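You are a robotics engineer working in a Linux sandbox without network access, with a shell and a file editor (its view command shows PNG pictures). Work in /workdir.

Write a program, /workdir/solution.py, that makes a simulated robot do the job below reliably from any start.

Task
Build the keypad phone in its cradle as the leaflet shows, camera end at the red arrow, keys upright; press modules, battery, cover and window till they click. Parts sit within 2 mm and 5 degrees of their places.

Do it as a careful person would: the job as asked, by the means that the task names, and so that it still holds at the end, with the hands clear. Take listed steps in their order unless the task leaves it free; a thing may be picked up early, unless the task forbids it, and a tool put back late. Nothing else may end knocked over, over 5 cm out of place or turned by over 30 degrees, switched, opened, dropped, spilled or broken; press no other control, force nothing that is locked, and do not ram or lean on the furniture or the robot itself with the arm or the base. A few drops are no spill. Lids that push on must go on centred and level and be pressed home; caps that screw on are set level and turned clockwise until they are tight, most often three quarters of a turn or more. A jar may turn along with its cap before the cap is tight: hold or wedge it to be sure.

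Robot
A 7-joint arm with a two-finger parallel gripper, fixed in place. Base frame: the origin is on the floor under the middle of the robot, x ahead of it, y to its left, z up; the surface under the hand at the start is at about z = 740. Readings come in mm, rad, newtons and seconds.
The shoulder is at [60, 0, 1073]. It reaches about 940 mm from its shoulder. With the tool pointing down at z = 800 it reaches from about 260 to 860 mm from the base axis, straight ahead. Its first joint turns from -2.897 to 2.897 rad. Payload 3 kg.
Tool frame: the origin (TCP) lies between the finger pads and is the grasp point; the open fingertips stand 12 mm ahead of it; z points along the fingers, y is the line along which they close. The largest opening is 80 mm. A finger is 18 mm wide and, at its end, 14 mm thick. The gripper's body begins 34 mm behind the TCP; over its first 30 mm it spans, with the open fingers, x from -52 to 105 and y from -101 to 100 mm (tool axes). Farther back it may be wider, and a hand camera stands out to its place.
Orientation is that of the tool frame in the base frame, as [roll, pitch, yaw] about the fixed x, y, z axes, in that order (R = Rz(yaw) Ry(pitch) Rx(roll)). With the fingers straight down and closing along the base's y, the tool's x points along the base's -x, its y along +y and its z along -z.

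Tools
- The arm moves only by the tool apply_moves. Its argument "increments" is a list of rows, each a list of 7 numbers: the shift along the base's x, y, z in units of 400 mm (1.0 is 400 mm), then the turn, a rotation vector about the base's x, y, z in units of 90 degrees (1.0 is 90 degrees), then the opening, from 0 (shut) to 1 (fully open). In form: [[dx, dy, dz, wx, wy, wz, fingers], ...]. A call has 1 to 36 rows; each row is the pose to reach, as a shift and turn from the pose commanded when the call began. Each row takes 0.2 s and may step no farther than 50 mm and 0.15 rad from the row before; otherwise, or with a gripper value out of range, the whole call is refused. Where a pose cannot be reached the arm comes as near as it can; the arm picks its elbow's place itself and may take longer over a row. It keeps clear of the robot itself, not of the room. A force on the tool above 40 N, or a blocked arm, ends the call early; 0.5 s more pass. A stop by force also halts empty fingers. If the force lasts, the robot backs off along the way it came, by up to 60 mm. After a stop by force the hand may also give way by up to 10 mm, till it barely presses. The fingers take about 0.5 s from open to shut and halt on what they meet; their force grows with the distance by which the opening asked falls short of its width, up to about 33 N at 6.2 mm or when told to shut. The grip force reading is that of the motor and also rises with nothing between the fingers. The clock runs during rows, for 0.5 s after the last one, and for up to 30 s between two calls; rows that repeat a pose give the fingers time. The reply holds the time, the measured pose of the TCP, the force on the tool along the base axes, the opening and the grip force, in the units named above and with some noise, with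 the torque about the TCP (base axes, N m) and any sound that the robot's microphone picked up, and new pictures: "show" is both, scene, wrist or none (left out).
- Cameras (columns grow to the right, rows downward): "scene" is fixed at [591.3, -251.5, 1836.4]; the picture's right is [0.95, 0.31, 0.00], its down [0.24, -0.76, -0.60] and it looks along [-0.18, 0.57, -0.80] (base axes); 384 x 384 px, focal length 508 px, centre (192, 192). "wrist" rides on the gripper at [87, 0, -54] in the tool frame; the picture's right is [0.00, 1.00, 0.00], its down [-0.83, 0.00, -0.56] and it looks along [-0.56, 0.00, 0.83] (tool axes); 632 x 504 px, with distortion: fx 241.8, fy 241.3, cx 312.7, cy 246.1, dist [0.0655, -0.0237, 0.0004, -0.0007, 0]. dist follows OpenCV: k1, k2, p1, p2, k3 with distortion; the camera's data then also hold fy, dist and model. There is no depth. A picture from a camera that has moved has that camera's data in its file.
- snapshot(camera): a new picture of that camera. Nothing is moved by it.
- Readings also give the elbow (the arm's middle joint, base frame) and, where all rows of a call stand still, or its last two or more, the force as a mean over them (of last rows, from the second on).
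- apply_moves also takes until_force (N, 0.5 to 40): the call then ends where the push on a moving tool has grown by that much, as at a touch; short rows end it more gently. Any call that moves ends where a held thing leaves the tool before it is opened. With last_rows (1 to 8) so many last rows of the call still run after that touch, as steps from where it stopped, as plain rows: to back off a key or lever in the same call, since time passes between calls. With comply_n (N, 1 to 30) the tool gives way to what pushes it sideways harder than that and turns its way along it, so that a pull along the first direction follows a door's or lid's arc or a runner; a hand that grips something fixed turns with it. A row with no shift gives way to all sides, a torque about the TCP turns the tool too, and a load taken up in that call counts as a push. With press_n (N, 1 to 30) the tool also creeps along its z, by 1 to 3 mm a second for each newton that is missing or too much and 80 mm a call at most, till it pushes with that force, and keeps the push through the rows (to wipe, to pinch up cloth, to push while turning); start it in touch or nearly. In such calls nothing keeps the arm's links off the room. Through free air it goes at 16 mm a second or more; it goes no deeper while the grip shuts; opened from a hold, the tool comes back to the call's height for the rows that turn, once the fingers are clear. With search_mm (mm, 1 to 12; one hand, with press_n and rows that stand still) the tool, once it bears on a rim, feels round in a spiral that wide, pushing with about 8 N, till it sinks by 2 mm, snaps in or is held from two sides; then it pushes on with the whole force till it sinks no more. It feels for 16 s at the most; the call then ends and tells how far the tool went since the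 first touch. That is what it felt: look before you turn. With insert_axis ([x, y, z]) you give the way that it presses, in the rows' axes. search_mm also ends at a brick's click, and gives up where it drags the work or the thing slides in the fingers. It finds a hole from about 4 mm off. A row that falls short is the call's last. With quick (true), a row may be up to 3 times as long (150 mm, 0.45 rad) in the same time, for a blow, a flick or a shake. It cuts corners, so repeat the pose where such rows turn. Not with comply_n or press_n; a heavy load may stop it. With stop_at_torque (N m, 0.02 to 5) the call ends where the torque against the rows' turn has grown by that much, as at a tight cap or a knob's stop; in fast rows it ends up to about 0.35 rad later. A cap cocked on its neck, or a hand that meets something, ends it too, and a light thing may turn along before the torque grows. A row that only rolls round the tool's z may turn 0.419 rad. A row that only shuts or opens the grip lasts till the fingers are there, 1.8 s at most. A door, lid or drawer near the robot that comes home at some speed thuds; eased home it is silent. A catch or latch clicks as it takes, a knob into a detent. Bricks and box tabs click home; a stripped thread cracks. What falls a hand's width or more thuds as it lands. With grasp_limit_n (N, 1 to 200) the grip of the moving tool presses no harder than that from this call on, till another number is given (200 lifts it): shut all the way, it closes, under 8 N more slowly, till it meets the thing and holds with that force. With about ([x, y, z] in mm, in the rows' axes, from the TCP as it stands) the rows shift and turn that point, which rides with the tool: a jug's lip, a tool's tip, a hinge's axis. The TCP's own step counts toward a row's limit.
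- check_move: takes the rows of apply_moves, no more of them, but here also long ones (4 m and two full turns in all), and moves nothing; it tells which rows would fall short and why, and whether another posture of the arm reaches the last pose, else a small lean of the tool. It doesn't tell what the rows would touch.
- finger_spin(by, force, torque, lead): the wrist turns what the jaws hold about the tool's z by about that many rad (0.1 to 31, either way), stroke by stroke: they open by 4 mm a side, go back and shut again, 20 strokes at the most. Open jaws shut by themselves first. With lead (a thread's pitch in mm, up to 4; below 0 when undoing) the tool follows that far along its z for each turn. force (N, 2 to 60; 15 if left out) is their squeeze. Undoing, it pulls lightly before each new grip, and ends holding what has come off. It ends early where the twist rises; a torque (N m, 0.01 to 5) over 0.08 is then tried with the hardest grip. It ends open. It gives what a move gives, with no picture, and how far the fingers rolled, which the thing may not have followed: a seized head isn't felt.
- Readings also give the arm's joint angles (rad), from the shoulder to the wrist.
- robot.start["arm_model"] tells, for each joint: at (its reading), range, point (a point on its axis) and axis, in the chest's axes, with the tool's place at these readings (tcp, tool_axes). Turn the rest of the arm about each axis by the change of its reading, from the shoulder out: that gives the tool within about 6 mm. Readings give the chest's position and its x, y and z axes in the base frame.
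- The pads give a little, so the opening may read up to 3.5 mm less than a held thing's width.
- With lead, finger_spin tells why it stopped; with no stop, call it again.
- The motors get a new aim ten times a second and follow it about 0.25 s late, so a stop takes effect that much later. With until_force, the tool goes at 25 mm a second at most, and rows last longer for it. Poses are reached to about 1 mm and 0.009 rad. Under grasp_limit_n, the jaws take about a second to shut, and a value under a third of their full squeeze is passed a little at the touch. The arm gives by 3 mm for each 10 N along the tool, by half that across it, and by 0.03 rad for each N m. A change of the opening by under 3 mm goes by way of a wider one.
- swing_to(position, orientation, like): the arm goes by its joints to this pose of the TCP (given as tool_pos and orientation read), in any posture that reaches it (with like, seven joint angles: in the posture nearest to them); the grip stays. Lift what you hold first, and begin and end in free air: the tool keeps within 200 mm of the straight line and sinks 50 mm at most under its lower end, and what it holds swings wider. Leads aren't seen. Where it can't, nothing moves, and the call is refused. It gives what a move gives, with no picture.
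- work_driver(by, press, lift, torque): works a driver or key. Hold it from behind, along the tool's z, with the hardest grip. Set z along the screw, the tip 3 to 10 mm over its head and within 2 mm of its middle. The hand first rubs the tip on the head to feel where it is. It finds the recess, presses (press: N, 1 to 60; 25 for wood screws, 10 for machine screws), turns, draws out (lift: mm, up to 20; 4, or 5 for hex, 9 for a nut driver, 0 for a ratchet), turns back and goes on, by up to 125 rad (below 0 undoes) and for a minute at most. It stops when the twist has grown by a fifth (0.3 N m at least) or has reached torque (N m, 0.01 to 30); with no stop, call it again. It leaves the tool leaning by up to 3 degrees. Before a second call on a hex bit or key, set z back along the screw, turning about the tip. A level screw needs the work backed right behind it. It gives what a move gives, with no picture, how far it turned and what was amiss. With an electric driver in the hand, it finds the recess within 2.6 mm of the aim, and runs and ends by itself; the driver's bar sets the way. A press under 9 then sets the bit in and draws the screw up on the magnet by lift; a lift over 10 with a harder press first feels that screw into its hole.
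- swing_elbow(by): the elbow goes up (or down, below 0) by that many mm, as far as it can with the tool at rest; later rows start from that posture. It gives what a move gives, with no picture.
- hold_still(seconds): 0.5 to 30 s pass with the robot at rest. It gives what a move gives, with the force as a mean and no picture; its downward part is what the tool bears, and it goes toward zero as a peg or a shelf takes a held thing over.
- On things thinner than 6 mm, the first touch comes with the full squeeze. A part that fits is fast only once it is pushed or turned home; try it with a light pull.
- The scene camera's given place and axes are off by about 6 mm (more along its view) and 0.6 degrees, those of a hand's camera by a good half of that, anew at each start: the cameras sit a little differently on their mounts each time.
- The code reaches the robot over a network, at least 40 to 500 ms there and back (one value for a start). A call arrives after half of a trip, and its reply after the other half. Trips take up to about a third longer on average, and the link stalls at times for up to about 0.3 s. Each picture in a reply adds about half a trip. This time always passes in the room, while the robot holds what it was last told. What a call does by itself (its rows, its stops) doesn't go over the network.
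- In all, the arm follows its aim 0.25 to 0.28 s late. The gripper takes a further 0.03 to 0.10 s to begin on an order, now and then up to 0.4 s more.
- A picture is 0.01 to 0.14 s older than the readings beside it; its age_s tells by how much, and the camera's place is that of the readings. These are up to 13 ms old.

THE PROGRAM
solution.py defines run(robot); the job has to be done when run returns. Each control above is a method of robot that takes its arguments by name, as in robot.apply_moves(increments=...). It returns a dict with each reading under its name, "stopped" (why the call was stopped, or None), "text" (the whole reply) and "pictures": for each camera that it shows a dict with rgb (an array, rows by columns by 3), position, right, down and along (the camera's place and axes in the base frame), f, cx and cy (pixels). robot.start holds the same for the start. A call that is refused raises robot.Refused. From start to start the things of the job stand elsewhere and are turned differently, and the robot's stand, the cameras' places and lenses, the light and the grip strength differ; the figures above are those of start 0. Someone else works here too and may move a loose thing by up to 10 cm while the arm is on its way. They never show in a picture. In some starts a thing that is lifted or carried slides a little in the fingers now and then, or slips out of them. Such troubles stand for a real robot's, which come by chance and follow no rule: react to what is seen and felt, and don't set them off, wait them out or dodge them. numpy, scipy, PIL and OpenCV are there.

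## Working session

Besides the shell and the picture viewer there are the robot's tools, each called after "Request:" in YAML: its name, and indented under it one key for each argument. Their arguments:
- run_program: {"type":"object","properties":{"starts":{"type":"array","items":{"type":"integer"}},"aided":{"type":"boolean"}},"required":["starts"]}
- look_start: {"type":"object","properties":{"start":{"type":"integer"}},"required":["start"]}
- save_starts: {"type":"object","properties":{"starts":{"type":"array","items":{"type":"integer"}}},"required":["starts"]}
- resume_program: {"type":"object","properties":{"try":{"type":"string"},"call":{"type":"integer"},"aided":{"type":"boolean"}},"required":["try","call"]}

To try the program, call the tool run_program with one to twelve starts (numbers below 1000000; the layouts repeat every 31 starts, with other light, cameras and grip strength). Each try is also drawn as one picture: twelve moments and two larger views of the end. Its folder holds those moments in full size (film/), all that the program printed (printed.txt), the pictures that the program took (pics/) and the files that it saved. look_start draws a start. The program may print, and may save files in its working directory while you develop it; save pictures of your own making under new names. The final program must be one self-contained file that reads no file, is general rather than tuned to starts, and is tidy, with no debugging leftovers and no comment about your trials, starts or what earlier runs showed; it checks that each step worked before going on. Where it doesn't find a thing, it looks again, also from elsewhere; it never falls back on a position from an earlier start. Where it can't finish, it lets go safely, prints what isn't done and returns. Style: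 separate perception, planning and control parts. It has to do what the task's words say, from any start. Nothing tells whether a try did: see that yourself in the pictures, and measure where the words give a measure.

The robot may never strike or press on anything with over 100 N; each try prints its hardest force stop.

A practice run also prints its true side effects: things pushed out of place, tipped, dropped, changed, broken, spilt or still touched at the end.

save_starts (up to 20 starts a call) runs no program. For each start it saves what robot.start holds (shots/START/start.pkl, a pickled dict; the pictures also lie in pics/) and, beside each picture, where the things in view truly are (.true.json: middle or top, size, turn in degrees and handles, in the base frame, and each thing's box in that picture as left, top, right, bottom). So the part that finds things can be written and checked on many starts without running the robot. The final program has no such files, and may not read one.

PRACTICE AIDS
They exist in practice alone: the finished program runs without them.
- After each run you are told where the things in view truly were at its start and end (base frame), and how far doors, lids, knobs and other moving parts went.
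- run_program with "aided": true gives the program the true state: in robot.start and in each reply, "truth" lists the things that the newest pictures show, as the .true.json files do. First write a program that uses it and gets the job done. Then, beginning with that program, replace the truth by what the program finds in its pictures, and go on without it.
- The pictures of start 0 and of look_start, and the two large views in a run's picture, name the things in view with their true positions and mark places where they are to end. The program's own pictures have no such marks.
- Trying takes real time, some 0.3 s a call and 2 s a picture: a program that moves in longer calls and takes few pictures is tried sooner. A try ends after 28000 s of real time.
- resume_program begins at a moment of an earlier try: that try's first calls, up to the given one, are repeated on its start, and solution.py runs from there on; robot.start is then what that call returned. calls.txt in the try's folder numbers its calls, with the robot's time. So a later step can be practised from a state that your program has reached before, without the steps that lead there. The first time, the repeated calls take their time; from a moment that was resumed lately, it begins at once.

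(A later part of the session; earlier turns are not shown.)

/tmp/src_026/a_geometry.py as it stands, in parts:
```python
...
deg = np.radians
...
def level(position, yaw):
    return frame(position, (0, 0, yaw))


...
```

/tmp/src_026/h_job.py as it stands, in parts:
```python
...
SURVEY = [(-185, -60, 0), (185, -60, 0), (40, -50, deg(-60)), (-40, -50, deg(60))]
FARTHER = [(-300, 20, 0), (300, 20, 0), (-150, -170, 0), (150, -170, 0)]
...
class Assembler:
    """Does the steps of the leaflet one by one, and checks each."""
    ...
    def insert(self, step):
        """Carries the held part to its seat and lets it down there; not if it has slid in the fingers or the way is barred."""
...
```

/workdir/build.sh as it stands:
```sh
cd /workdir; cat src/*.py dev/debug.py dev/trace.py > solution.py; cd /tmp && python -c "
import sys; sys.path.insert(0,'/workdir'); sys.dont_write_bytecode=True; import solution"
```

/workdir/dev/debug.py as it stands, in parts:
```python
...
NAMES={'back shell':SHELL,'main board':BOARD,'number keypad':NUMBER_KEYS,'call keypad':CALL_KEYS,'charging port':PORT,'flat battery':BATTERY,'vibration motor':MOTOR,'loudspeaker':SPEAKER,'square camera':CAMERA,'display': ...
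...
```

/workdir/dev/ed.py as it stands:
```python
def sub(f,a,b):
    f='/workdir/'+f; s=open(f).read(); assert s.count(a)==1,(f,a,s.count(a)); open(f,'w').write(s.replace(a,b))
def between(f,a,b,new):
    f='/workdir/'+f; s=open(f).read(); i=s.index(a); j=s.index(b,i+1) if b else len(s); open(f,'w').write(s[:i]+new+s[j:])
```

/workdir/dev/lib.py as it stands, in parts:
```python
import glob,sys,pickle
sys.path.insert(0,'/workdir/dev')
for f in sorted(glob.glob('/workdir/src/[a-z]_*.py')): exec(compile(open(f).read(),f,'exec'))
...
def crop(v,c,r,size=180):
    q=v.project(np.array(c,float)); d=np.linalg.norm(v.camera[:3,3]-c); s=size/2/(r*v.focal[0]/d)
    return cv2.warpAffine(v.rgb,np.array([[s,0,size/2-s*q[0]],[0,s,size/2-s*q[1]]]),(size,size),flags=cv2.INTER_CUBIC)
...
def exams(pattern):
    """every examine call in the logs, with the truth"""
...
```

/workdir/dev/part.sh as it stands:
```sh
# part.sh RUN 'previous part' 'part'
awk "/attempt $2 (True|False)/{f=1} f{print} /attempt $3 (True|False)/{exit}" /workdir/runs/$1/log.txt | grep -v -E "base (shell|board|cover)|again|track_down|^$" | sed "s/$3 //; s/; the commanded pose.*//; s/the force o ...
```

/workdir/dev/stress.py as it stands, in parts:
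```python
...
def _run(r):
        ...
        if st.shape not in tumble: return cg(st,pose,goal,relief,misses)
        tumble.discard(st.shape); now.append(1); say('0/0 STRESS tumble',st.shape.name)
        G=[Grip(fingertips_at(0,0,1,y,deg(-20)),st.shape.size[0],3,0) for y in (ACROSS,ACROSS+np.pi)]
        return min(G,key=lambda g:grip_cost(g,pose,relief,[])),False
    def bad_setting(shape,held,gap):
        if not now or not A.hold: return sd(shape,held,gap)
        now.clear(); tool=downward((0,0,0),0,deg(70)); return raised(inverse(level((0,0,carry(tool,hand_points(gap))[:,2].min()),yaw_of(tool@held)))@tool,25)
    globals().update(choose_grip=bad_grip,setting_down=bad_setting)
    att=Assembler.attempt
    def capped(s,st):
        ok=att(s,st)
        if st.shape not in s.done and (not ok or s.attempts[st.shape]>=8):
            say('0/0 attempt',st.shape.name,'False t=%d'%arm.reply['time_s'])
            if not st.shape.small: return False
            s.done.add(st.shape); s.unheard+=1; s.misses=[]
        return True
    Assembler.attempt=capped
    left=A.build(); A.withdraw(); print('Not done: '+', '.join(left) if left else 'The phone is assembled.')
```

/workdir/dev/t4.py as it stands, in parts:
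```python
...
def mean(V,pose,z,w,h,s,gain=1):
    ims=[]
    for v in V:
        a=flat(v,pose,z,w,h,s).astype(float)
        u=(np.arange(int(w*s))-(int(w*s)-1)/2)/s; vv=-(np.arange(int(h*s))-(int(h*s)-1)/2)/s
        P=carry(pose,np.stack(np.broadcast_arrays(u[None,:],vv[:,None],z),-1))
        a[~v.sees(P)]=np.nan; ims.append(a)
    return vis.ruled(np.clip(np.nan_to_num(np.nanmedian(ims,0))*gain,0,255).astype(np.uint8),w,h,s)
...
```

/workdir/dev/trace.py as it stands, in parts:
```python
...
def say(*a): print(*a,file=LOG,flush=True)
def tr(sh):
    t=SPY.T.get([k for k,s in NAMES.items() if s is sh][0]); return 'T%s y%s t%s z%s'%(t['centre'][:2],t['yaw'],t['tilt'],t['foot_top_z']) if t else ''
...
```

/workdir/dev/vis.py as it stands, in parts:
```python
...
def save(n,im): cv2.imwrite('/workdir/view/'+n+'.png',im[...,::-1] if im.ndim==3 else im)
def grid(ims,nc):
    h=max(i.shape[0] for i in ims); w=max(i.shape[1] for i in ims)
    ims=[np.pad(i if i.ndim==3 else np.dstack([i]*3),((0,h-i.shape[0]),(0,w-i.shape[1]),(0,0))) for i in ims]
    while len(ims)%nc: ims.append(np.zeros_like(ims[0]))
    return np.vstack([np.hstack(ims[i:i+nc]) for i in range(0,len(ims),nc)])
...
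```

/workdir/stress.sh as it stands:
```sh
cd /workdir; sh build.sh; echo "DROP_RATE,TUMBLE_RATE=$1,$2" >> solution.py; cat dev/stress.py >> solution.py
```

```bash
cd /workdir; for r in 018 019 020 021 023; do echo "== $r"; python dev/sum.py $r | cut -c1-260; done
```

```text
== 018
== 019
1   gig*igi*igi*igLg*igi*igig*ig*i~i~i~wi~wi~gi~wigi~i~wi~wi~wi~gDn??? =>  done: main board, number keypad, front cover, screen window
3   gigi*igi*ixgi*ig*igi*ixmgixg*ig*igi~wi~i~i~wi~wi~gDn??? =>  done: main board, number keypad, front cover, screen window
7   gig*igi*ig*ig*igi*igigLgLgLgiigDg*igigimg*igi*i => The phone is assembled.
8   gig*igi*igi*igLg*igi*igin?gLg*imgLg*igi~wigigLg*igi*i => The phone is assembled.
== 020
11   n?gig*igi*igi*ig*igi*igLgig*ig*igigigs7Lmg*igi*i => The phone is assembled.
12   gigi*igi*igi*ig*igi*igig*igDg*igigigs3Lg*igDgDgi*i => The phone is assembled.
13   gig*igi*igi*ig*igi*igin?xmxxxxx => play, call keypad, number keypad, front cover, screen window
14   gs1ig*igi*igi*ig*igi*igig*ig*igigigs7Lmg*igi*i => The phone is assembled.
15   gigi*igi*igi*igi*igi*igig*ig*igigig*igi*i => The phone is assembled.
16   gig*igi*igi*ig*igi*igig*ig*igigigs3Lg*igi*i => The phone is assembled.
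17   gig*ixgi*igi*igDiiwiimgLg*igDgi*igig*ig*igigig*igDgi*i => The phone is assembled.
18   gigi*igi*igi*ig*igi*igig*ig*igigig*igi*i => The phone is assembled.
19   gig*igDgLgiigi*igi*igi*igig*ig*igigig*igs1i*i => The phone is assembled.
20   F!xxgLgigi*igDn?gLgi*igi*igi*igDn?gi*igig*ig*igigig*igDn??? => Not done: screen window
== 021
21   gig*igi*igi*ig*igi*igixxn?gi*ig*igigi~wig*igi*i => The phone is assembled.
22   gig*igi*igi*ig*igi*igig*ig*igigs10Lmgs10Lgi~i~wi~wi~mgLgDn??? => Not done: number keypad, front cover, screen window
23   gig*igi*igi*ig*igDn?gi*igig*ig*igigig*igi*i => The phone is assembled.
24   gig*igi*igi*ig*igi*igig*ig*igigig*igi*i => The phone is assembled.
25   gig*igi*igi*ig*igi*igig*ig*igigig*ig*i => The phone is assembled.
26   gig*igi*ig*igi*igi*igigi*ig*igigig*igi*i => The phone is assembled.
27   gDi~n?gig*igi*igi*ig{pop}i*iwiwigiiwiwixxgiiwiwixxgiiwiwixg{pop}*iiwiwixg{pop}*iiwiwig{pop}*iiwiwi{pop}g* => play, call keypad, number keypad, front cover, screen window
28   gDgig*igi*igi*ig*igi*igig*igDgLg*igigi~wi~wi~wi~gLgi~wi~wi~wi~gLgi~i~wi~wi~gLgi~wi~wi~wi~gLgi~wi~wi~wi~gLgi~wi~wi~wi~gLgi~wi~wi~wi~gLg => Not done: number keypad, front cover, screen window
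29   gLgig*igi*igi*igLg*igi*igin?xxgLg*ig*igigig*igi*i => The phone is assembled.
30   gLgDgigDi*igi*igi*ig*igi*igLgig*ig*igigigDxxxxxx => Not done: front cover, screen window
== 023
13 t=1735 loud:gDei*pi batt:gDeeeeeeeeeeeeeeeeeeeeipi cove:neg*i  => The phone is assembled.
20 t=1098 shel:gLgi moto:g{pop}i*pi batt:ppppgi*pi boar:pppppgDpppppegi disp:pg*i call:ppgi numb:ppgi cove:ppg*i wind:pgi*pi {pop}p*p => Not done: a click
22 t=1122 loud:gF!i*pi batt:gDegDegLgDegLgi*pi disp:neg*i cove:neg*i  => The phone is assembled.
```

```bash
cd /workdir; cat > /tmp/e2.py <<'EOF'
import sys; sys.path.insert(0,'/workdir/dev')
from ed import *
sub('dev/stress.py','''    att=Assembler.attempt
''','''    lp=Assembler.likely_places
    def near_only(s,st,last):
        global SURVEY,FARTHER
        keep_=SURVEY,FARTHER; SURVEY,FARTHER=[],[]
        g=lp(s,st,last); first=next(g,None); SURVEY,FARTHER=keep_
        if first is not None: yield first
        yield from g
        t=SPY.T.get([k for k,x in NAMES.items() if x is st.shape][0])
        if t:
            say('0/0 NOTFOUND',st.shape.name,tr(st.shape)); yield [level((*t['centre'][:2],s.scene.table+9),deg(t['yaw']))]
    Assembler.likely_places=near_only
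    att=Assembler.attempt
''')
EOF
python /tmp/e2.py; sh stress.sh 0.45 0.6 && echo ok
```

```text
ok
```

Request:
run_program:
  starts: [10,11,12,14]
  aided: true

```text
start 10: the program ran to its end; ended at 2279 s after 803 calls; force stops 0; side effects: none; picture: runs/027_start10/film.png
truly, at the start (base frame, mm): back shell middle [360.0, 578.0, 751.0], turned -46.0 degrees; main board middle [283.0, 657.0, 756.0], turned -46.0 degrees; number keypad middle [401.0, 321.0, 758.0], turned -54.0 degrees; call keypad middle [456.0, 244.0, 758.0], turned -54.0 degrees; charging port middle [171.0, 499.0, 756.0], turned -46.0 degrees; flat battery middle [245.0, 466.0, 757.0], turned -46.0 degrees; vibration motor middle [122.0, 550.0, 756.0], turned -46.0 degrees; loudspeaker middle [214.0, 541.0, 756.0], turned -46.0 degrees; square camera middle [165.0, 591.0, 756.0], turned -46.0 degrees; display middle [512.0, 303.0, 757.0], turned -54.0 degrees; earpiece middle [550.0, 250.0, 757.0], turned -54.0 degrees; front cover middle [488.0, 395.0, 750.0], turned 112.0 degrees; screen window middle [605.0, 345.0, 755.0], turned -54.0 degrees; parts board middle [259.0, 574.0, 747.0], turned -46.0 degrees; parts board middle [517.0, 322.0, 747.0], turned -54.0 degrees; leaflet middle [640.0, 613.0, 873.0], turned -47.0 degrees
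truly, at the end (base frame, mm): back shell middle [417.0, 488.0, 758.0], turned -45.0 degrees; number keypad middle [394.0, 465.0, 766.0], turned -45.0 degrees; call keypad middle [416.0, 487.0, 766.0], turned -45.0 degrees; loudspeaker middle [354.0, 542.0, 747.0], turned 48.0 degrees; square camera middle [335.0, 543.0, 747.0], turned -134.0 degrees; display middle [437.0, 508.0, 764.0], turned -45.0 degrees; front cover middle [417.0, 488.0, 766.0], turned -45.0 degrees; screen window middle [437.0, 508.0, 770.0], turned -45.0 degrees; parts board middle [259.0, 574.0, 747.0], turned -46.0 degrees; parts board middle [517.0, 322.0, 747.0], turned -54.0 degrees; leaflet middle [655.0, 623.0, 873.0], turned -49.0 degrees
The phone is assembled.

start 11: the program ran to its end; ended at 2165 s after 844 calls; force stops 0; side effects: none; picture: runs/027_start11/film.png
truly, at the start (base frame, mm): back shell middle [454.0, 699.0, 751.0], turned -45.0 degrees; main board middle [377.0, 777.0, 756.0], turned -45.0 degrees; number keypad middle [488.0, 435.0, 758.0], turned -51.0 degrees; call keypad middle [547.0, 361.0, 758.0], turned -51.0 degrees; charging port middle [267.0, 618.0, 756.0], turned -45.0 degrees; flat battery middle [341.0, 586.0, 757.0], turned -45.0 degrees; vibration motor middle [217.0, 668.0, 756.0], turned -45.0 degrees; loudspeaker middle [309.0, 661.0, 756.0], turned -45.0 degrees; square camera middle [260.0, 710.0, 756.0], turned -45.0 degrees; display middle [600.0, 423.0, 757.0], turned -51.0 degrees; front cover middle [603.0, 539.0, 750.0], turned -32.0 degrees; screen window middle [691.0, 469.0, 755.0], turned -51.0 degrees
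truly, at the end (base frame, mm): back shell middle [523.0, 594.0, 758.0], turned -45.0 degrees; number keypad middle [499.0, 570.0, 766.0], turned -45.0 degrees; call keypad middle [521.0, 592.0, 766.0], turned -45.0 degrees; display middle [543.0, 614.0, 764.0], turned -44.0 degrees; front cover middle [523.0, 594.0, 766.0], turned -45.0 degrees; screen window middle [543.0, 614.0, 770.0], turned -45.0 degrees; parts board middle [604.0, 442.0, 747.0], turned -51.0 degrees; parts board middle [354.0, 694.0, 747.0], turned -45.0 degrees; leaflet middle [660.0, 830.0, 873.0], turned -43.0 degrees
truly, parts that move: light switch rocker turns from -7 (shut) to 7 (open) degrees: 7 at the start, 7 to 7 on the way, 7 at the end
The phone is assembled.

start 12: the program ran to its end; ended at 2531 s after 862 calls; force stops 0; side effects: none; picture: runs/027_start12/film.png
truly, at the start (base frame, mm): back shell middle [436.0, 628.0, 751.0], turned -52.0 degrees; main board middle [368.0, 715.0, 756.0], turned -52.0 degrees; number keypad middle [504.0, 328.0, 758.0], turned -46.0 degrees; call keypad middle [570.0, 259.0, 758.0], turned -46.0 degrees; charging port middle [240.0, 571.0, 756.0], turned -52.0 degrees; flat battery middle [309.0, 530.0, 757.0], turned -52.0 degrees; vibration motor middle [197.0, 626.0, 756.0], turned -52.0 degrees; loudspeaker middle [287.0, 608.0, 756.0], turned -52.0 degrees; square camera middle [244.0, 663.0, 756.0], turned -52.0 degrees; display middle [617.0, 325.0, 757.0], turned -46.0 degrees; earpiece middle [662.0, 278.0, 757.0], turned -46.0 degrees; front cover middle [586.0, 442.0, 750.0], turned 140.0 degrees; screen window middle [704.0, 380.0, 755.0], turned -46.0 degrees; parts board middle [619.0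, 345.0, 747.0], turned -46.0 degrees; parts board middle [335.0, 635.0, 747.0], turned -52.0 degrees
truly, at the end (base frame, mm): back shell middle [524.0, 523.0, 758.0], turned -45.0 degrees; main board middle [368.0, 715.0, 756.0], turned -52.0 degrees; number keypad middle [504.0, 328.0, 758.0], turned -46.0 degrees; call keypad middle [570.0, 259.0, 758.0], turned -46.0 degrees; charging port middle [523.0, 521.0, 756.0], turned -45.0 degrees; flat battery middle [436.0, 435.0, 743.0], turned -135.0 degrees; vibration motor middle [532.0, 531.0, 756.0], turned -45.0 degrees; loudspeaker middle [544.0, 544.0, 757.0], turned -45.0 degrees; square camera middle [558.0, 558.0, 757.0], turned -44.0 degrees; display middle [617.0, 325.0, 757.0], turned -46.0 degrees; earpiece middle [662.0, 278.0, 757.0], turned -46.0 degrees; front cover middle [586.0, 442.0, 750.0], turned 140.0 degrees; screen window middle [704.0, 380.0, 755.0], turned -46.0 degrees; parts board middle [619.0, 345.0, 747.0], turned -46.0 degrees; parts board middle [335.0, 635.0, 747.0], turned -52.0 degrees; leaflet middle [719.0, 695.0, 873.0], turned -50.0 degrees
Not done: battery, main board, earpiece, display, call keypad, number keypad, front cover, screen window

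start 14: the program ran to its end; ended at 2056 s after 573 calls; force stops 0; side effects: none; picture: runs/027_start14/film.png
truly, at the start (base frame, mm): back shell middle [492.0, 614.0, 751.0], turned 129.0 degrees; main board middle [409.0, 699.0, 756.0], turned -50.0 degrees; number keypad middle [507.0, 360.0, 758.0], turned -40.0 degrees; call keypad middle [579.0, 299.0, 758.0], turned -40.0 degrees; charging port middle [286.0, 550.0, 756.0], turned -50.0 degrees; flat battery middle [357.0, 511.0, 757.0], turned -50.0 degrees; vibration motor middle [241.0, 603.0, 756.0], turned -50.0 degrees; loudspeaker middle [332.0, 588.0, 756.0], turned -50.0 degrees; square camera middle [287.0, 642.0, 756.0], turned -50.0 degrees; display middle [619.0, 369.0, 757.0], turned -40.0 degrees; earpiece middle [669.0, 327.0, 757.0], turned -40.0 degrees; front cover middle [617.0, 490.0, 750.0], turned -40.0 degrees; screen window middle [699.0, 433.0, 755.0], turned -40.0 degrees; parts board middle [380.0, 617.0, 747.0], turned -50.0 degrees
truly, at the end (base frame, mm): back shell middle [523.0, 524.0, 758.0], turned -45.0 degrees; main board middle [467.0, 595.0, 750.0], turned -45.0 degrees; number keypad middle [506.0, 360.0, 758.0], turned -40.0 degrees; call keypad middle [579.0, 298.0, 758.0], turned -40.0 degrees; charging port middle [486.0, 486.0, 756.0], turned -45.0 degrees; flat battery middle [509.0, 509.0, 757.0], turned -45.0 degrees; vibration motor middle [531.0, 531.0, 756.0], turned -45.0 degrees; loudspeaker middle [544.0, 544.0, 757.0], turned -45.0 degrees; square camera middle [485.0, 579.0, 747.0], turned -52.0 degrees; display middle [619.0, 369.0, 757.0], turned -40.0 degrees; earpiece middle [669.0, 327.0, 757.0], turned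 -40.0 degrees; front cover middle [588.0, 473.0, 750.0], turned -42.0 degrees; screen window middle [699.0, 432.0, 755.0], turned -40.0 degrees; parts board middle [619.0, 389.0, 747.0], turned -40.0 degrees; parts board middle [380.0, 617.0, 747.0], turned -50.0 degrees; leaflet middle [735.0, 706.0, 873.0], turned -46.0 degrees
Not done: main board, earpiece, display, call keypad, number keypad, front cover, screen window
```

```bash
cd /workdir; python dev/sum.py 027; grep -h -E "examine|STRESS|NOTFOUND|attempt .* (True|False)" runs/027_start10/log.txt | cut -c1-175
```

```text
10 t=2275 shel:gD?egLgi came:gLD?eeeexeeegLneeee FAIL came: FAIL port:gLD?egi*pi loud:gL?neexeegLnexex?ePexex FAIL moto:gL?negLneeeeg*i batt:gD?egLg{pop}i*pi came:pppppi~neeeePx?ePxeePxePRRx FAIL disp:gD?ei*pi numb:gD?egLgi  => The phone is assembled.
11 t=2160 port:gD?egLgi*pi loud:gL?negLnegi*pi moto:gL?nexexeePeegL?negLneeeg*i boar:gL?gi earp:gL?negLnegLneexeeg*i disp:gD?egLg*i numb:gD?egLgi cove:gD?eeegLg*i wind:gD?egi*pi  => The phone is assembled.
12 t=2526 shel:negi came:gL?neeeegLneeeeeg*i port:gD?eexexeeeePeeex?eeexeeePeeeex FAIL loud:gL?negLnegi*pi moto:gL?negLneeeg*i batt:gipiwpiwpi?egLgiwpiwpiwpiegLgipiwpiwpi?egLgipiwpiwpiegL FAIL  => play, call keypad, number keypad, front cover, screen window
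14 t=2051 shel:gD?ei~pi came:gD?eeeePeeeeexeeeeeePeeP?eeeexeeee FAIL came: FAIL port:gL?neegLnegi*pi moto:gL?negLneeeeg*i boar:gD?egLnegLnegLnegL?negLnegLnegL FAIL  => play, call keypad, number keypad, front cover, screen window
0/0 STRESS back shell 4 7
31/18 examine back shell (378.6 550.7 749.2 y-40.0 t0.0) 4v -> (377.5 550.2 745.2 y-43.2 t0.3) m0.92 r0.92 T[377.0, 551.0] y-43.0 t0 z[745.0, 758.0]
75/26 attempt back shell True t=178 cpu=20
0/0 STRESS tumble camera
90/36 examine camera (164.5 589.7 749.2 y45.0 t0.0) 4v -> (166.7 600.4 755.0 y-40.4 t107.2) m0.00 r0.51 T[165.0, 590.0] y-49.0 t0 z[754.0, 759.0]
94/40 examine camera (213.3 542.2 749.2 y45.0 t0.0) 4v -> (213.5 542.4 760.6 y-145.5 t142.1) m0.00 r0.00 T[165.0, 590.0] y-49.0 t0 z[754.0, 759.0]
98/44 examine camera (179.5 489.7 749.2 y22.5 t0.0) 4v -> (181.1 489.7 772.9 y51.3 t114.0) m0.00 r0.46 T[165.0, 590.0] y-49.0 t0 z[754.0, 759.0]
103/49 examine camera (123.3 553.4 749.2 y22.5 t0.0) 4v -> (119.8 551.7 771.8 y61.7 t131.3) m0.00 r0.50 T[165.0, 590.0] y-49.0 t0 z[754.0, 759.0]
0/0 NOTFOUND camera T[165.0, 590.0] y-49.0 t0 z[754.0, 759.0]
109/55 examine camera (165.5 589.1 749.2 y45.0 t0.0) 4v -> (158.0 597.9 753.3 y41.3 t95.0) m0.00 r0.56 T[165.0, 590.0] y-49.0 t0 z[754.0, 759.0]
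113/59 examine camera (213.0 541.6 749.2 y45.0 t0.0) 4v -> (213.5 545.1 762.2 y143.8 t135.8) m0.00 r0.00 T[165.0, 590.0] y-49.0 t0 z[754.0, 759.0]
117/63 examine camera (124.2 552.9 749.2 y22.5 t0.0) 4v -> (119.8 551.7 771.7 y60.8 t129.8) m0.00 r0.52 T[165.0, 590.0] y-49.0 t0 z[754.0, 759.0]
0/0 NOTFOUND camera T[165.0, 590.0] y-49.0 t0 z[754.0, 759.0]
141/72 examine camera (332.3 544.5 749.2 y45.0 t0.0) 4v -> (329.2 553.7 745.8 y24.6 t94.5) m0.00 r0.00 T[331.0, 545.0] y-132.0 t0 z[745.0, 750.0]
145/76 examine camera (464.5 539.6 754.4 y45.0 t0.0) 4v -> (460.1 549.4 754.2 y64.6 t166.2) m0.00 r0.00 T[331.0, 545.0] y-132.0 t0 z[745.0, 750.0]
149/80 examine camera (366.1 487.0 749.2 y45.0 t0.0) 4v -> (362.6 486.6 755.8 y-39.5 t129.6) m0.00 r0.00 T[331.0, 545.0] y-132.0 t0 z[745.0, 750.0]
154/85 examine camera (352.3 480.8 749.2 y45.0 t0.0) 4v -> (353.3 477.5 755.8 y24.4 t121.3) m0.00 r0.00 T[331.0, 545.0] y-132.0 t0 z[745.0, 750.0]
0/0 NOTFOUND camera T[331.0, 545.0] y-132.0 t0 z[745.0, 750.0]
154/85 attempt camera False t=526 cpu=43
0/0 attempt camera False t=525
0/0 STRESS tumble charging port
170/95 examine charging port (172.5 499.8 749.2 y144.0 t0.0) 4v -> (171.8 499.9 754.5 y140.1 t1.9) m0.89 r0.60 T[171.0, 500.0] y-40.0 t0 z[754.0, 759.0]
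204/102 attempt charging port True t=650 cpu=49
0/0 STRESS tumble loudspeaker
235/113 examine loudspeaker (268.3 485.8 749.2 y126.0 t0.0) 4v -> (256.8 483.7 752.6 y135.2 t59.3) m0.00 r0.54 T[358.0, 504.0] y51.0 t180 z[740.0, 745.0]
239/117 examine loudspeaker (359.6 504.6 749.2 y54.0 t0.0) 4v -> (357.5 504.3 748.2 y50.4 t151.3) m0.00 r0.70 T[358.0, 504.0] y51.0 t180 z[740.0, 745.0]
248/123 examine loudspeaker (268.7 485.5 749.2 y126.0 t0.0) 4v -> (259.2 484.4 747.0 y107.6 t63.0) m0.00 r0.00 T[358.0, 504.0] y51.0 t180 z[740.0, 745.0]
252/127 examine loudspeaker (360.0 504.3 749.2 y54.0 t0.0) 4v -> (357.6 504.4 748.2 y45.8 t158.2) m0.00 r0.70 T[358.0, 504.0] y51.0 t180 z[740.0, 745.0]
280/135 examine loudspeaker (345.5 535.6 749.2 y36.0 t0.0) 4v -> (345.5 535.9 745.5 y42.6 t0.4) m0.92 r0.81 T[345.0, 537.0] y43.0 t0 z[745.0, 750.0]
292/142 examine loudspeaker (344.5 537.3 753.6 y38.5 t28.0) 4v -> (345.9 535.4 745.4 y43.6 t0.6) m0.93 r0.82 T[345.0, 536.0] y44.0 t0 z[745.0, 750.0]
303/150 examine loudspeaker (346.0 535.4 749.2 y54.0 t0.0) 4v -> (346.0 535.2 745.4 y44.4 t0.1) m0.93 r0.82 T[345.0, 536.0] y44.0 t0 z[745.0, 750.0]
312/155 examine loudspeaker (353.4 543.9 749.2 y54.0 t0.0) 4v -> (353.4 543.2 745.6 y45.1 t0.7) m0.92 r0.84 T[353.0, 544.0] y45.0 t0 z[745.0, 750.0]
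326/162 examine loudspeaker (353.6 543.3 749.2 y54.0 t0.0) 4v -> (353.9 542.6 745.5 y45.8 t0.4) m0.95 r0.83 T[353.0, 543.0] y46.0 t0 z[745.0, 750.0]
0/0 attempt loudspeaker False t=1096
0/0 STRESS tumble vibration motor
363/175 examine vibration motor (263.9 501.5 749.2 y135.0 t0.0) 4v -> (262.1 500.3 749.2 y135.1 t78.5) m0.00 r0.71 T[263.0, 502.0] y-45.0 t90 z[745.0, 753.0]
385/183 examine vibration motor (297.9 496.6 749.2 y135.0 t0.0) 4v -> (298.5 496.5 745.4 y134.4 t4.4) m0.87 r0.50 T[298.0, 497.0] y135.0 t0 z[745.0, 750.0]
389/187 examine vibration motor (334.1 541.6 749.2 y90.0 t0.0) 4v -> (337.3 544.6 746.7 y52.0 t37.1) m0.00 r0.25 T[298.0, 497.0] y135.0 t0 z[745.0, 750.0]
393/191 examine vibration motor (381.6 447.9 749.2 y135.0 t0.0) 4v -> (379.3 449.3 755.8 y-134.6 t7.7) m0.25 r0.00 T[298.0, 497.0] y135.0 t0 z[745.0, 750.0]
398/196 examine vibration motor (259.1 480.4 749.2 y135.0 t0.0) 4v -> (260.5 479.9 757.0 y109.7 t46.8) m0.00 r0.00 T[298.0, 497.0] y135.0 t0 z[745.0, 750.0]
0/0 NOTFOUND vibration motor T[298.0, 497.0] y135.0 t0 z[745.0, 750.0]
417/201 attempt vibration motor True t=1350 cpu=103
0/0 STRESS battery 4 7
432/211 examine battery (282.1 463.1 749.2 y-30.0 t0.0) 4v -> (280.1 464.3 750.4 y-33.1 t16.8) m0.90 r0.90 T[280.0, 464.0] y-33.0 t17 z[745.0, 760.0]
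479/221 attempt battery True t=1505 cpu=111
537/229 examine camera (477.4 421.4 749.2 y22.5 t0.0) 4v -> (480.1 421.0 750.1 y32.0 t101.9) m0.00 r0.66 T[335.0, 543.0] y-134.0 t0 z[745.0, 750.0]
541/233 examine camera (468.7 538.9 749.2 y0.0 t0.0) 4v -> (464.3 543.4 755.2 y16.3 t107.1) m0.00 r0.00 T[335.0, 543.0] y-134.0 t0 z[745.0, 750.0]
545/237 examine camera (388.7 475.2 749.2 y135.0 t0.0) 4v -> (403.0 488.9 763.7 y137.3 t149.1) m0.00 r0.00 T[335.0, 543.0] y-134.0 t0 z[745.0, 750.0]
547/239 examine camera (534.9 577.7 749.2 y135.0 t0.0) 1v -> (534.4 593.3 754.9 y-26.3 t100.7) m0.00 r0.91 T[335.0, 543.0] y-134.0 t0 z[745.0, 750.0]
555/244 examine camera (559.4 625.8 749.2 y22.5 t0.0) 1v -> (554.9 656.4 752.0 y126.6 t120.4) m0.00 r0.96 T[335.0, 543.0] y-134.0 t0 z[745.0, 750.0]
563/247 examine camera (508.6 716.4 749.2 y112.5 t0.0) 1v -> (519.1 715.8 753.3 y-27.4 t93.3) m0.00 r0.64 T[335.0, 543.0] y-134.0 t0 z[745.0, 750.0]
564/248 examine camera (573.6 626.4 749.2 y22.5 t0.0) 1v -> (559.4 622.6 754.1 y2.0 t95.7) m0.00 r0.85 T[335.0, 543.0] y-134.0 t0 z[745.0, 750.0]
571/251 examine camera (511.9 721.4 749.2 y112.5 t0.0) 1v -> (512.8 734.6 759.9 y-42.0 t93.1) m0.00 r0.72 T[335.0, 543.0] y-134.0 t0 z[745.0, 750.0]
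0/0 attempt camera False t=1786
606/258 attempt main board True t=1840 cpu=127
625/264 attempt earpiece True t=1883 cpu=127
0/0 STRESS display 12 14
641/274 examine display (438.0 511.6 749.2 y126.0 t0.0) 4v -> (437.8 507.7 762.9 y134.7 t0.2) m0.88 r0.88 T[437.0, 508.0] y-45.0 t0 z[763.0, 768.0]
653/278 attempt display True t=1969 cpu=133
676/284 attempt call keypad True t=2010 cpu=134
0/0 STRESS number keypad 3 6
691/294 examine number keypad (399.1 345.7 749.2 y-50.0 t0.0) 4v -> (400.6 344.7 753.3 y-51.4 t19.6) m0.94 r0.94 T[399.0, 347.0] y-51.0 t20 z[745.0, 769.0]
729/302 attempt number keypad True t=2148 cpu=154
761/308 attempt front cover True t=2205 cpu=155
802/316 attempt screen window True t=2275 cpu=156
```

```bash
cd /workdir; export OMP_NUM_THREADS=1 OPENBLAS_NUM_THREADS=1; cat > dev/u1.py <<'EOF'
from lib import *
E=[e for e in exams('02[67]_*') if e['shape'].small]
for i,e in enumerate(E):
    if e['true']: print(i,e['run'][-7:],e['n'],e['shape'].name[-7:],e['nv'],'T',e['T'],'got',e['got'],'m',e['match'],'r',e['rating'])
print(len(E))
EOF
cd dev; python u1.py
```

```text
0 start67 168 n motor 4 T [275. 637. -45.   0. 745. 750.] got [275.6 636.3 744.9 135.4   5.7] m 0.92 r 0.55
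5 start10 90 camera 4 T [165. 590. -49.   0. 754. 759.] got [166.7 600.4 755.  -40.4 107.2] m 0.0 r 0.51
9 start10 109 camera 4 T [165. 590. -49.   0. 754. 759.] got [158.  597.9 753.3  41.3  95. ] m 0.0 r 0.56
12 start10 141 camera 4 T [ 331.  545. -132.    0.  745.  750.] got [329.2 553.7 745.8  24.6  94.5] m 0.0 r 0.0
16 start10 170 ng port 4 T [171. 500. -40.   0. 754. 759.] got [171.8 499.9 754.5 140.1   1.9] m 0.89 r 0.6
18 start10 239 speaker 4 T [358. 504.  51. 180. 740. 745.] got [357.5 504.3 748.2  50.4 151.3] m 0.0 r 0.7
20 start10 252 speaker 4 T [358. 504.  51. 180. 740. 745.] got [357.6 504.4 748.2  45.8 158.2] m 0.0 r 0.7
21 start10 280 speaker 4 T [345. 537.  43.   0. 745. 750.] got [345.5 535.9 745.5  42.6   0.4] m 0.92 r 0.81
22 start10 292 speaker 4 T [345. 536.  44.   0. 745. 750.] got [345.9 535.4 745.4  43.6   0.6] m 0.93 r 0.82
23 start10 303 speaker 4 T [345. 536.  44.   0. 745. 750.] got [346.  535.2 745.4  44.4   0.1] m 0.93 r 0.82
24 start10 312 speaker 4 T [353. 544.  45.   0. 745. 750.] got [353.4 543.2 745.6  45.1   0.7] m 0.92 r 0.84
25 start10 326 speaker 4 T [353. 543.  46.   0. 745. 750.] got [353.9 542.6 745.5  45.8   0.4] m 0.95 r 0.83
26 start10 363 n motor 4 T [263. 502. -45.  90. 745. 753.] got [262.1 500.3 749.2 135.1  78.5] m 0.0 r 0.71
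27 start10 385 n motor 4 T [298. 497. 135.   0. 745. 750.] got [298.5 496.5 745.4 134.4   4.4] m 0.87 r 0.5
39 start11 77 ng port 4 T [470. 562. -45.   0. 761. 766.] got [471.2 562.4 761.5 134.9   4.9] m 0.87 r 0.63
40 start11 162 speaker 4 T [ 425.  642. -135.   90.  745.  760.] got [423.5 644.1 752.8  44.8  89.2] m 0.0 r 0.87
41 start11 189 speaker 4 T [ 426.  628. -134.    0.  745.  750.] got [426.1 628.6 745.1  45.7   0.3] m 0.99 r 0.83
42 start11 250 n motor 4 T [323. 607.  45.  90. 745. 753.] got [325.6 606.1 749.5  45.3  89.5] m 0.0 r 0.61
43 start11 263 n motor 4 T [327. 612.  45.  90. 745. 753.] got [329.6 610.8 749.8  46.3  90. ] m 0.0 r 0.63
44 start11 275 n motor 4 T [332. 617.  46.  90. 745. 753.] got [334.3 616.3 749.6  45.8  88.9] m 0.0 r 0.66
46 start11 289 n motor 4 T [333. 619.  46.  90. 745. 753.] got [335.3 617.6 749.5  45.7  89.1] m 0.0 r 0.66
48 start11 323 n motor 4 T [412. 611. -45.  90. 745. 753.] got [410.9 609.5 748.6 135.4  77.2] m 0.0 r 0.7
49 start11 348 n motor 4 T [ 419.  611. -134.    0.  745.  750.] got [419.8 611.5 745.3  46.1   2. ] m 0.91 r 0.46
52 start11 495 arpiece 4 T [668. 400.  46.  90. 745. 751.] got [670.7 399.3 748.4  45.6  89.5] m 0.0 r 0.74
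53 start11 518 arpiece 4 T [669. 416.  46.   0. 745. 750.] got [668.  418.2 749.6  46.1 130.3] m 0.0 r 0.58
54 start11 534 arpiece 4 T [532. 475.  16.   0. 745. 750.] got [533.  474.1 749.6  15.1 136.1] m 0.0 r 0.52
56 start11 554 arpiece 4 T [541. 470.  34.   0. 745. 750.] got [541.3 471.2 745.5  33.5   4.6] m 0.84 r 0.52
58 start12 74 camera 4 T [477. 570.  45.  90. 740. 752.] got [479.1 568.7 747.7  47.5  89.6] m 0.0 r 0.53
62 start12 112 camera 4 T [435. 475. -43.   0. 740. 745.] got [434.3 475.  741.1  46.7   7.4] m 0.89 r 0.54
67 start12 166 ng port 4 T [493. 498. -21. 173. 754. 761.] got [493.3 497.9 761.4 158.9 173.8] m 0.0 r 0.67
68 start12 170 ng port 4 T [493. 498. -21. 173. 754. 761.] got [493.4 497.4 761.3 158.8 173.8] m 0.0 r 0.72
69 start12 184 ng port 4 T [496. 499. -33. 180. 754. 759.] got [495.7 497.8 760.1 145.8 173.7] m 0.0 r 0.64
70 start12 197 ng port 4 T [495. 498. -33. 180. 754. 759.] got [495.9 498.3 759.7 145.9 155.6] m 0.0 r 0.0
72 start12 205 ng port 4 T [495. 498. -33. 180. 754. 759.] got [495.  496.9 760.6 146.6 176. ] m 0.0 r 0.66
74 start12 219 ng port 4 T [517. 518. -33. 180. 754. 759.] got [516.2 517.8 760.1 146.4 171.5] m 0.0 r 0.66
77 start12 242 ng port 4 T [519. 522. -34. 180. 754. 758.] got [518.1 520.7 759.9 145.3 174.2] m 0.0 r 0.67
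80 start12 265 ng port 4 T [519. 522. -34. 180. 754. 758.] got [518.1 520.6 759.9 145.6 172.5] m 0.0 r 0.68
83 start12 283 ng port 4 T [523. 518. -46. 180. 754. 759.] got [522.6 517.1 760.3 134.2 174.9] m 0.0 r 0.67
85 start12 291 ng port 4 T [523. 518. -46. 180. 754. 759.] got [522.5 517.1 759.9 134.6 176.9] m 0.0 r 0.64
87 start12 333 speaker 4 T [ 410.  589. -135.   90.  745.  760.] got [407.5 590.6 753.4  46.1  90.2] m 0.0 r 0.9
88 start12 356 speaker 4 T [422. 578.  44.   0. 745. 750.] got [421.1 576.9 745.9  44.    1.4] m 0.91 r 0.86
89 start12 418 n motor 4 T [253. 602.  46.  90. 745. 753.] got [254.6 600.3 749.7  45.6  88.2] m 0.0 r 0.69
90 start12 445 n motor 4 T [403. 563. -41.   0. 745. 750.] got [402.6 562.2 745.9 138.9   5. ] m 0.95 r 0.53
93 start14 61 camera 4 T [489. 579. -46.   0. 745. 750.] got [ 483.1  589.   746.9 -113.   105.1] m 0.0 r 0.0
101 start14 101 camera 4 T [489. 579. -46.   0. 745. 750.] got [493.5 583.4 743.2  39.   52.8] m 0.0 r 0.0
107 start14 134 camera 4 T [489. 579. -46.   0. 745. 750.] got [485.5 589.3 744.3  19.9  95.9] m 0.0 r 0.0
108 start14 143 camera 4 T [489. 579. -46.   0. 745. 750.] got [492.8 583.  742.1  40.8  56.3] m 0.0 r 0.0
117 start14 197 camera 4 T [489. 579. -46.   0. 745. 750.] got [493.2 583.9 742.7  45.6  52.3] m 0.0 r 0.0
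118 start14 226 ng port 4 T [332. 530.  44.  90. 745. 754.] got [333.7 529.3 749.9  43.9  86.2] m 0.0 r 0.51
119 start14 230 ng port 4 T [332. 530.  44.  90. 745. 754.] got [333.6 529.3 750.   43.8  83.8] m 0.0 r 0.53
120 start14 254 ng port 4 T [410. 523. -45.   0. 745. 750.] got [409.8 523.3 745.5 135.1   2. ] m 0.91 r 0.62
121 start14 338 n motor 4 T [292. 586.  45.  90. 745. 753.] got [294.2 584.8 749.3  46.5  89.3] m 0.0 r 0.67
122 start14 365 n motor 4 T [433. 546. -42.   0. 745. 750.] got [433.5 546.8 745.4 137.6   3.5] m 0.98 r 0.52
126
```

```bash
cd /workdir; sh dev/part.sh 027_start14 'battery' 'main board' 190; cat dev/vis.py
```

```text
431/226 attempt battery True t=1610 cpu=99
432/227 recognise (409.7 698.7 754.3 y-50.1 t0.0) -> (409.3 699.2 754.2 y-50.0 t0.0) m0.99 T[409.0, 699.0] y-50.0 t0 z[754.0, 758.0]
432/227 choose_grip at(0 -5 2.6) yaw-90 lean0 room3.0 True w49 cost0.0 fault0.0
436/229 grasp True (409.4 699.2 754.2 y-50.0 t0.0) gap48.4 m0.82 [-0.10 -0.29 -0.41 | -1.8 0.0 0.6] free m1.00 [0.01 0.31 0.07 | 0.0 1.7 0.1]
0/0 STRESS 7 10
439/229 bring FAILED hold=False tool (507.1 540.6 818.7 y-135.5 t179.9)
441/231 identify none
446/236 examine (475.0 599.3 749.2 y-45.0 t0.0) 4v -> (473.8 598.9 747.9 y-47.5 t6.6) m0.99 r0.99 T[474.0, 599.0] y-47.0 t6 z[745.0, 754.0]
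446/236 choose_grip at(0 -0 2.7) yaw-90 lean0 room3.0 False w51 cost0.9 fault0.0
453/238 grasp True (473.8 598.9 747.9 y-47.5 t6.6) gap48.6 m0.95 [-0.12 -0.20 0.31 | -0.8 0.0 0.3] free m1.00 [0.00 0.24 -0.08 | 0.0 1.9 0.1]
453/238 choose_spot (467.2 595.9 759.6 y-135.0 t179.8)
458/238 bear_down  f2.2/2 z+7.24 side -0.2 0.1
462/239 recognise (466.7 596.3 748.4 y-45.1 t0.0) -> None T[467.0, 596.0] y-45.0 t6 z[745.0, 754.0]
467/244 examine (466.7 596.3 749.2 y-45.0 t0.0) 4v -> (467.3 596.3 747.7 y-45.0 t6.1) m0.97 r0.97 T[467.0, 596.0] y-45.0 t6 z[745.0, 754.0]
467/244 choose_grip at(0 -0 2.5) yaw-90 lean0 room3.0 False w51 cost0.9 fault0.0
472/246 grasp True (467.3 596.3 747.8 y-45.0 t6.0) gap48.4 m1.00 [-0.09 0.48 -0.50 | -0.0 -0.0 1.4] free m1.00 [-0.00 -0.06 0.10 | 1.0 -1.4 -0.1]
472/246 choose_spot (466.7 595.5 760.2 y-135.1 t179.9)
477/246 bear_down  f2.1/2 z+7.30 side 0.0 -0.2
481/247 recognise (467.6 596.0 748.6 y-44.9 t0.2) -> None T[467.0, 595.0] y-45.0 t6 z[745.0, 754.0]
486/252 examine (467.6 596.0 749.2 y-45.0 t0.0) 4v -> (467.7 595.4 747.7 y-45.0 t6.2) m0.97 r0.97 T[467.0, 595.0] y-45.0 t6 z[745.0, 754.0]
486/252 choose_grip at(-0 -0 2.7) yaw-90 lean0 room3.0 False w51 cost0.9 fault0.0
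491/254 grasp True (467.7 595.4 747.7 y-45.0 t6.2) gap48.4 m0.76 [-0.14 -0.17 -0.16 | 6.4 -0.0 0.1] free m1.00 [0.01 0.26 0.16 | -0.9 2.1 -0.2]
491/254 choose_spot (467.3 596.0 760.0 y-135.0 t179.7)
496/254 bear_down  f2.4/2 z+7.18 side -0.0 -0.1
500/255 recognise (467.2 595.4 748.7 y-45.1 t0.1) -> None T[467.0, 596.0] y-45.0 t6 z[745.0, 754.0]
505/260 examine (467.2 595.4 749.2 y-45.0 t0.0) 4v -> (467.4 596.1 747.8 y-45.5 t6.4) m0.99 r0.99 T[467.0, 596.0] y-45.0 t6 z[745.0, 754.0]
505/260 choose_grip at(0 -0 2.6) yaw-90 lean0 room3.0 False w51 cost0.9 fault0.0
509/262 grasp True (467.4 596.2 747.8 y-45.5 t6.3) gap48.5 m1.00 [-0.08 -0.09 0.23 | -0.7 0.0 3.9] free m1.00 [-0.01 0.19 -0.08 | 0.0 -2.2 -0.2]
509/262 choose_spot (467.1 595.9 759.6 y-135.2 t179.8)
513/262 bear_down  f3.5/2 z+7.19 side 0.4 -0.2
518/264 identify none
519/265 recognise (467.7 596.6 748.8 y-44.9 t0.3) -> None T[467.0, 595.0] y-45.0 t6 z[745.0, 754.0]
524/270 examine (467.7 596.6 749.2 y-45.0 t0.0) 4v -> (467.4 595.7 747.8 y-45.1 t6.4) m0.97 r0.97 T[467.0, 595.0] y-45.0 t6 z[745.0, 754.0]
524/270 choose_grip at(0 -0 2.6) yaw-90 lean0 room3.0 False w51 cost0.9 fault0.0
528/272 grasp True (467.4 595.7 747.8 y-45.1 t6.4) gap48.6 m1.00 [-0.12 0.09 0.02 | 4.9 0.0 -0.3] free m1.00 [0.01 0.09 -0.01 | -3.3 4.1 0.2]
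528/272 choose_spot (467.0 595.8 759.8 y-135.0 t179.8)
533/272 bear_down  f2.0/2 z+7.57 side 0.3 -0.0
537/273 recognise (466.9 595.5 749.0 y-44.9 t0.1) -> None T[467.0, 595.0] y-45.0 t6 z[745.0, 754.0]
542/278 examine (466.9 595.5 749.2 y-45.0 t0.0) 4v -> (467.0 595.3 747.8 y-45.0 t6.7) m0.98 r0.98 T[467.0, 595.0] y-45.0 t6 z[745.0, 754.0]
542/278 choose_grip at(-0 -0 2.9) yaw-90 lean0 room3.0 False w51 cost0.9 fault0.0
546/280 grasp True (466.9 595.3 747.8 y-45.0 t6.6) gap48.3 m1.00 [-0.12 -0.17 0.09 | 1.9 0.0 0.7] free m0.99 [0.01 0.15 -0.01 | -0.7 3.1 0.3]
546/280 choose_spot (467.2 595.9 760.0 y-135.0 t180.0)
551/280 bear_down  f3.9/2 z+7.11 side 0.1 -0.2
555/281 recognise (467.5 595.7 748.6 y-44.8 t0.1) -> None T[468.0, 595.0] y-45.0 t7 z[745.0, 754.0]
560/286 examine (467.5 595.7 749.2 y-45.0 t0.0) 4v -> (468.0 595.5 748.0 y-44.9 t6.8) m0.87 r0.87 T[468.0, 595.0] y-45.0 t7 z[745.0, 754.0]
560/286 choose_grip at(0 -0 2.8) yaw-90 lean0 room3.0 False w51 cost0.9 fault0.0
564/288 grasp True (467.9 595.6 748.0 y-44.8 t6.6) gap48.8 m1.00 [-0.06 0.13 0.33 | 1.9 -0.0 3.5] free m0.99 [-0.02 0.24 -0.07 | 2.0 -4.7 -0.3]
564/288 choose_spot (466.9 595.8 759.6 y-135.2 t179.9)
569/288 bear_down  f3.7/2 z+7.20 side 0.0 -0.1
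0/0 attempt False t=2051
import numpy as np, cv2, pickle
def project(pic,P):
    P=np.asarray(P,float)-np.asarray(pic['position'])
    z=P@np.asarray(pic['along']); x=P@np.asarray(pic['right'])/z; y=P@np.asarray(pic['down'])/z
    if 'dist' in pic:
        k1,k2,p1,p2,k3=pic['dist']; r2=x*x+y*y; k=1+k1*r2+k2*r2*r2+k3*r2**3
        x,y=x*k+2*p1*x*y+p2*(r2+2*x*x), y*k+p1*(r2+2*y*y)+2*p2*x*y
        bad=(z<=0)|(r2>3.2); x=np.where(bad,1e3,x)
    return np.stack([pic['cx']+pic['f']*x,pic['cy']+pic.get('fy',pic['f'])*y],-1)
def ortho(pic,c,ex,ey,w,h,s,interp=cv2.INTER_CUBIC):
    """w,h in mm, s px/mm; ey up"""
    u=(np.arange(int(w*s))-(int(w*s)-1)/2)/s; v=-(np.arange(int(h*s))-(int(h*s)-1)/2)/s
    P=np.asarray(c)+u[None,:,None]*np.asarray(ex)+v[:,None,None]*np.asarray(ey)
    q=project(pic,P).astype(np.float32)
    return cv2.remap(pic['rgb'],q[...,0],q[...,1],interp)
def axes(deg):
    y=np.radians(deg); return np.array([np.cos(y),np.sin(y),0]),np.array([-np.sin(y),np.cos(y),0])
def save(n,im): cv2.imwrite('/workdir/view/'+n+'.png',im[...,::-1] if im.ndim==3 else im)
def grid(ims,nc):
    h=max(i.shape[0] for i in ims); w=max(i.shape[1] for i in ims)
    ims=[np.pad(i if i.ndim==3 else np.dstack([i]*3),((0,h-i.shape[0]),(0,w-i.shape[1]),(0,0))) for i in ims]
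    while len(ims)%nc: ims.append(np.zeros_like(ims[0]))
    return np.vstack([np.hstack(ims[i:i+nc]) for i in range(0,len(ims),nc)])
from scipy.spatial.transform import Rotation as Rot
def corrected(p,x):
    R0=np.column_stack([p[k] for k in('right','down','along')]); q=dict(p)
    R=R0@Rot.from_rotvec(x[3:6]).as_matrix()
    q['position']=p['position']+R0@np.asarray(x[:3]); q['right'],q['down'],q['along']=R.T
    return q
X10=[-0.2471, 1.1939, 7.7411, 0.0001, 0.0008, 0.0062]
def ruled(im,w,h,s,step=10):
    im=np.ascontiguousarray(im)
    H,W=im.shape[:2]
    for x in np.arange(-int(w/2/step)*step,w/2,step):
        u=int(round((W-1)/2+x*s)); cv2.line(im,(u,0),(u,8),(255,0,255),1); cv2.putText(im,'%g'%x,(u-8,20),0,0.35,(255,0,255),1)
        for y in np.arange(-int(h/2/step)*step,h/2,step):
            v=int(round((H-1)/2-y*s)); cv2.circle(im,(u,v),1,(255,0,255),-1)
    for y in np.arange(-int(h/2/step)*step,h/2,step):
        v=int(round((H-1)/2-y*s)); cv2.putText(im,'%g'%y,(2,v+4),0,0.35,(255,0,255),1)
    return im
def avg(pics,c,yaw,w,h,s,gain=1,cut=320):
    ex,ey=axes(yaw); ims=[]
    for p in pics:
        p=dict(p); im=p['rgb'].astype(np.float32).copy(); im[cut:]=np.nan; p['rgb']=im
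        a=ortho(p,c,ex,ey,w,h,s,cv2.INTER_LINEAR); a[a.sum(2)==0]=np.nan; ims.append(a)
    import warnings
    with warnings.catch_warnings():
        warnings.simplefilter('ignore')
        return ruled(np.clip(np.nan_to_num(np.nanmedian(ims,0))*gain,0,255).astype(np.uint8),w,h,s)
def load(run):
    d=pickle.load(open(f'/workdir/runs/{run}/out.pkl','rb'))
    for s in d['shots']: s['pic']['rgb']=cv2.imdecode(s['pic']['rgb'],1)
    return d
```

```bash
cd /workdir/dev; export OMP_NUM_THREADS=1 OPENBLAS_NUM_THREADS=1; cat > u2.py <<'EOF'
from lib import *
E=[e for e in exams('02[67]_*') if e['shape'].small]
rows=[]
for i in map(int,sys.argv[1:]):
    e=E[i]; c=np.r_[e['T'][:2],e['T'][4:6].mean()]
    r=[crop(v,c,20,170) for v in e['views']()]
    cv2.putText(r[0],str(i),(2,14),0,.5,(255,0,255),1); rows+=r
save('a',grid(rows,8))
EOF
python u2.py 5 12 58 62 93 18 26 27 53 54 67 118
```

```text
(no output)
```

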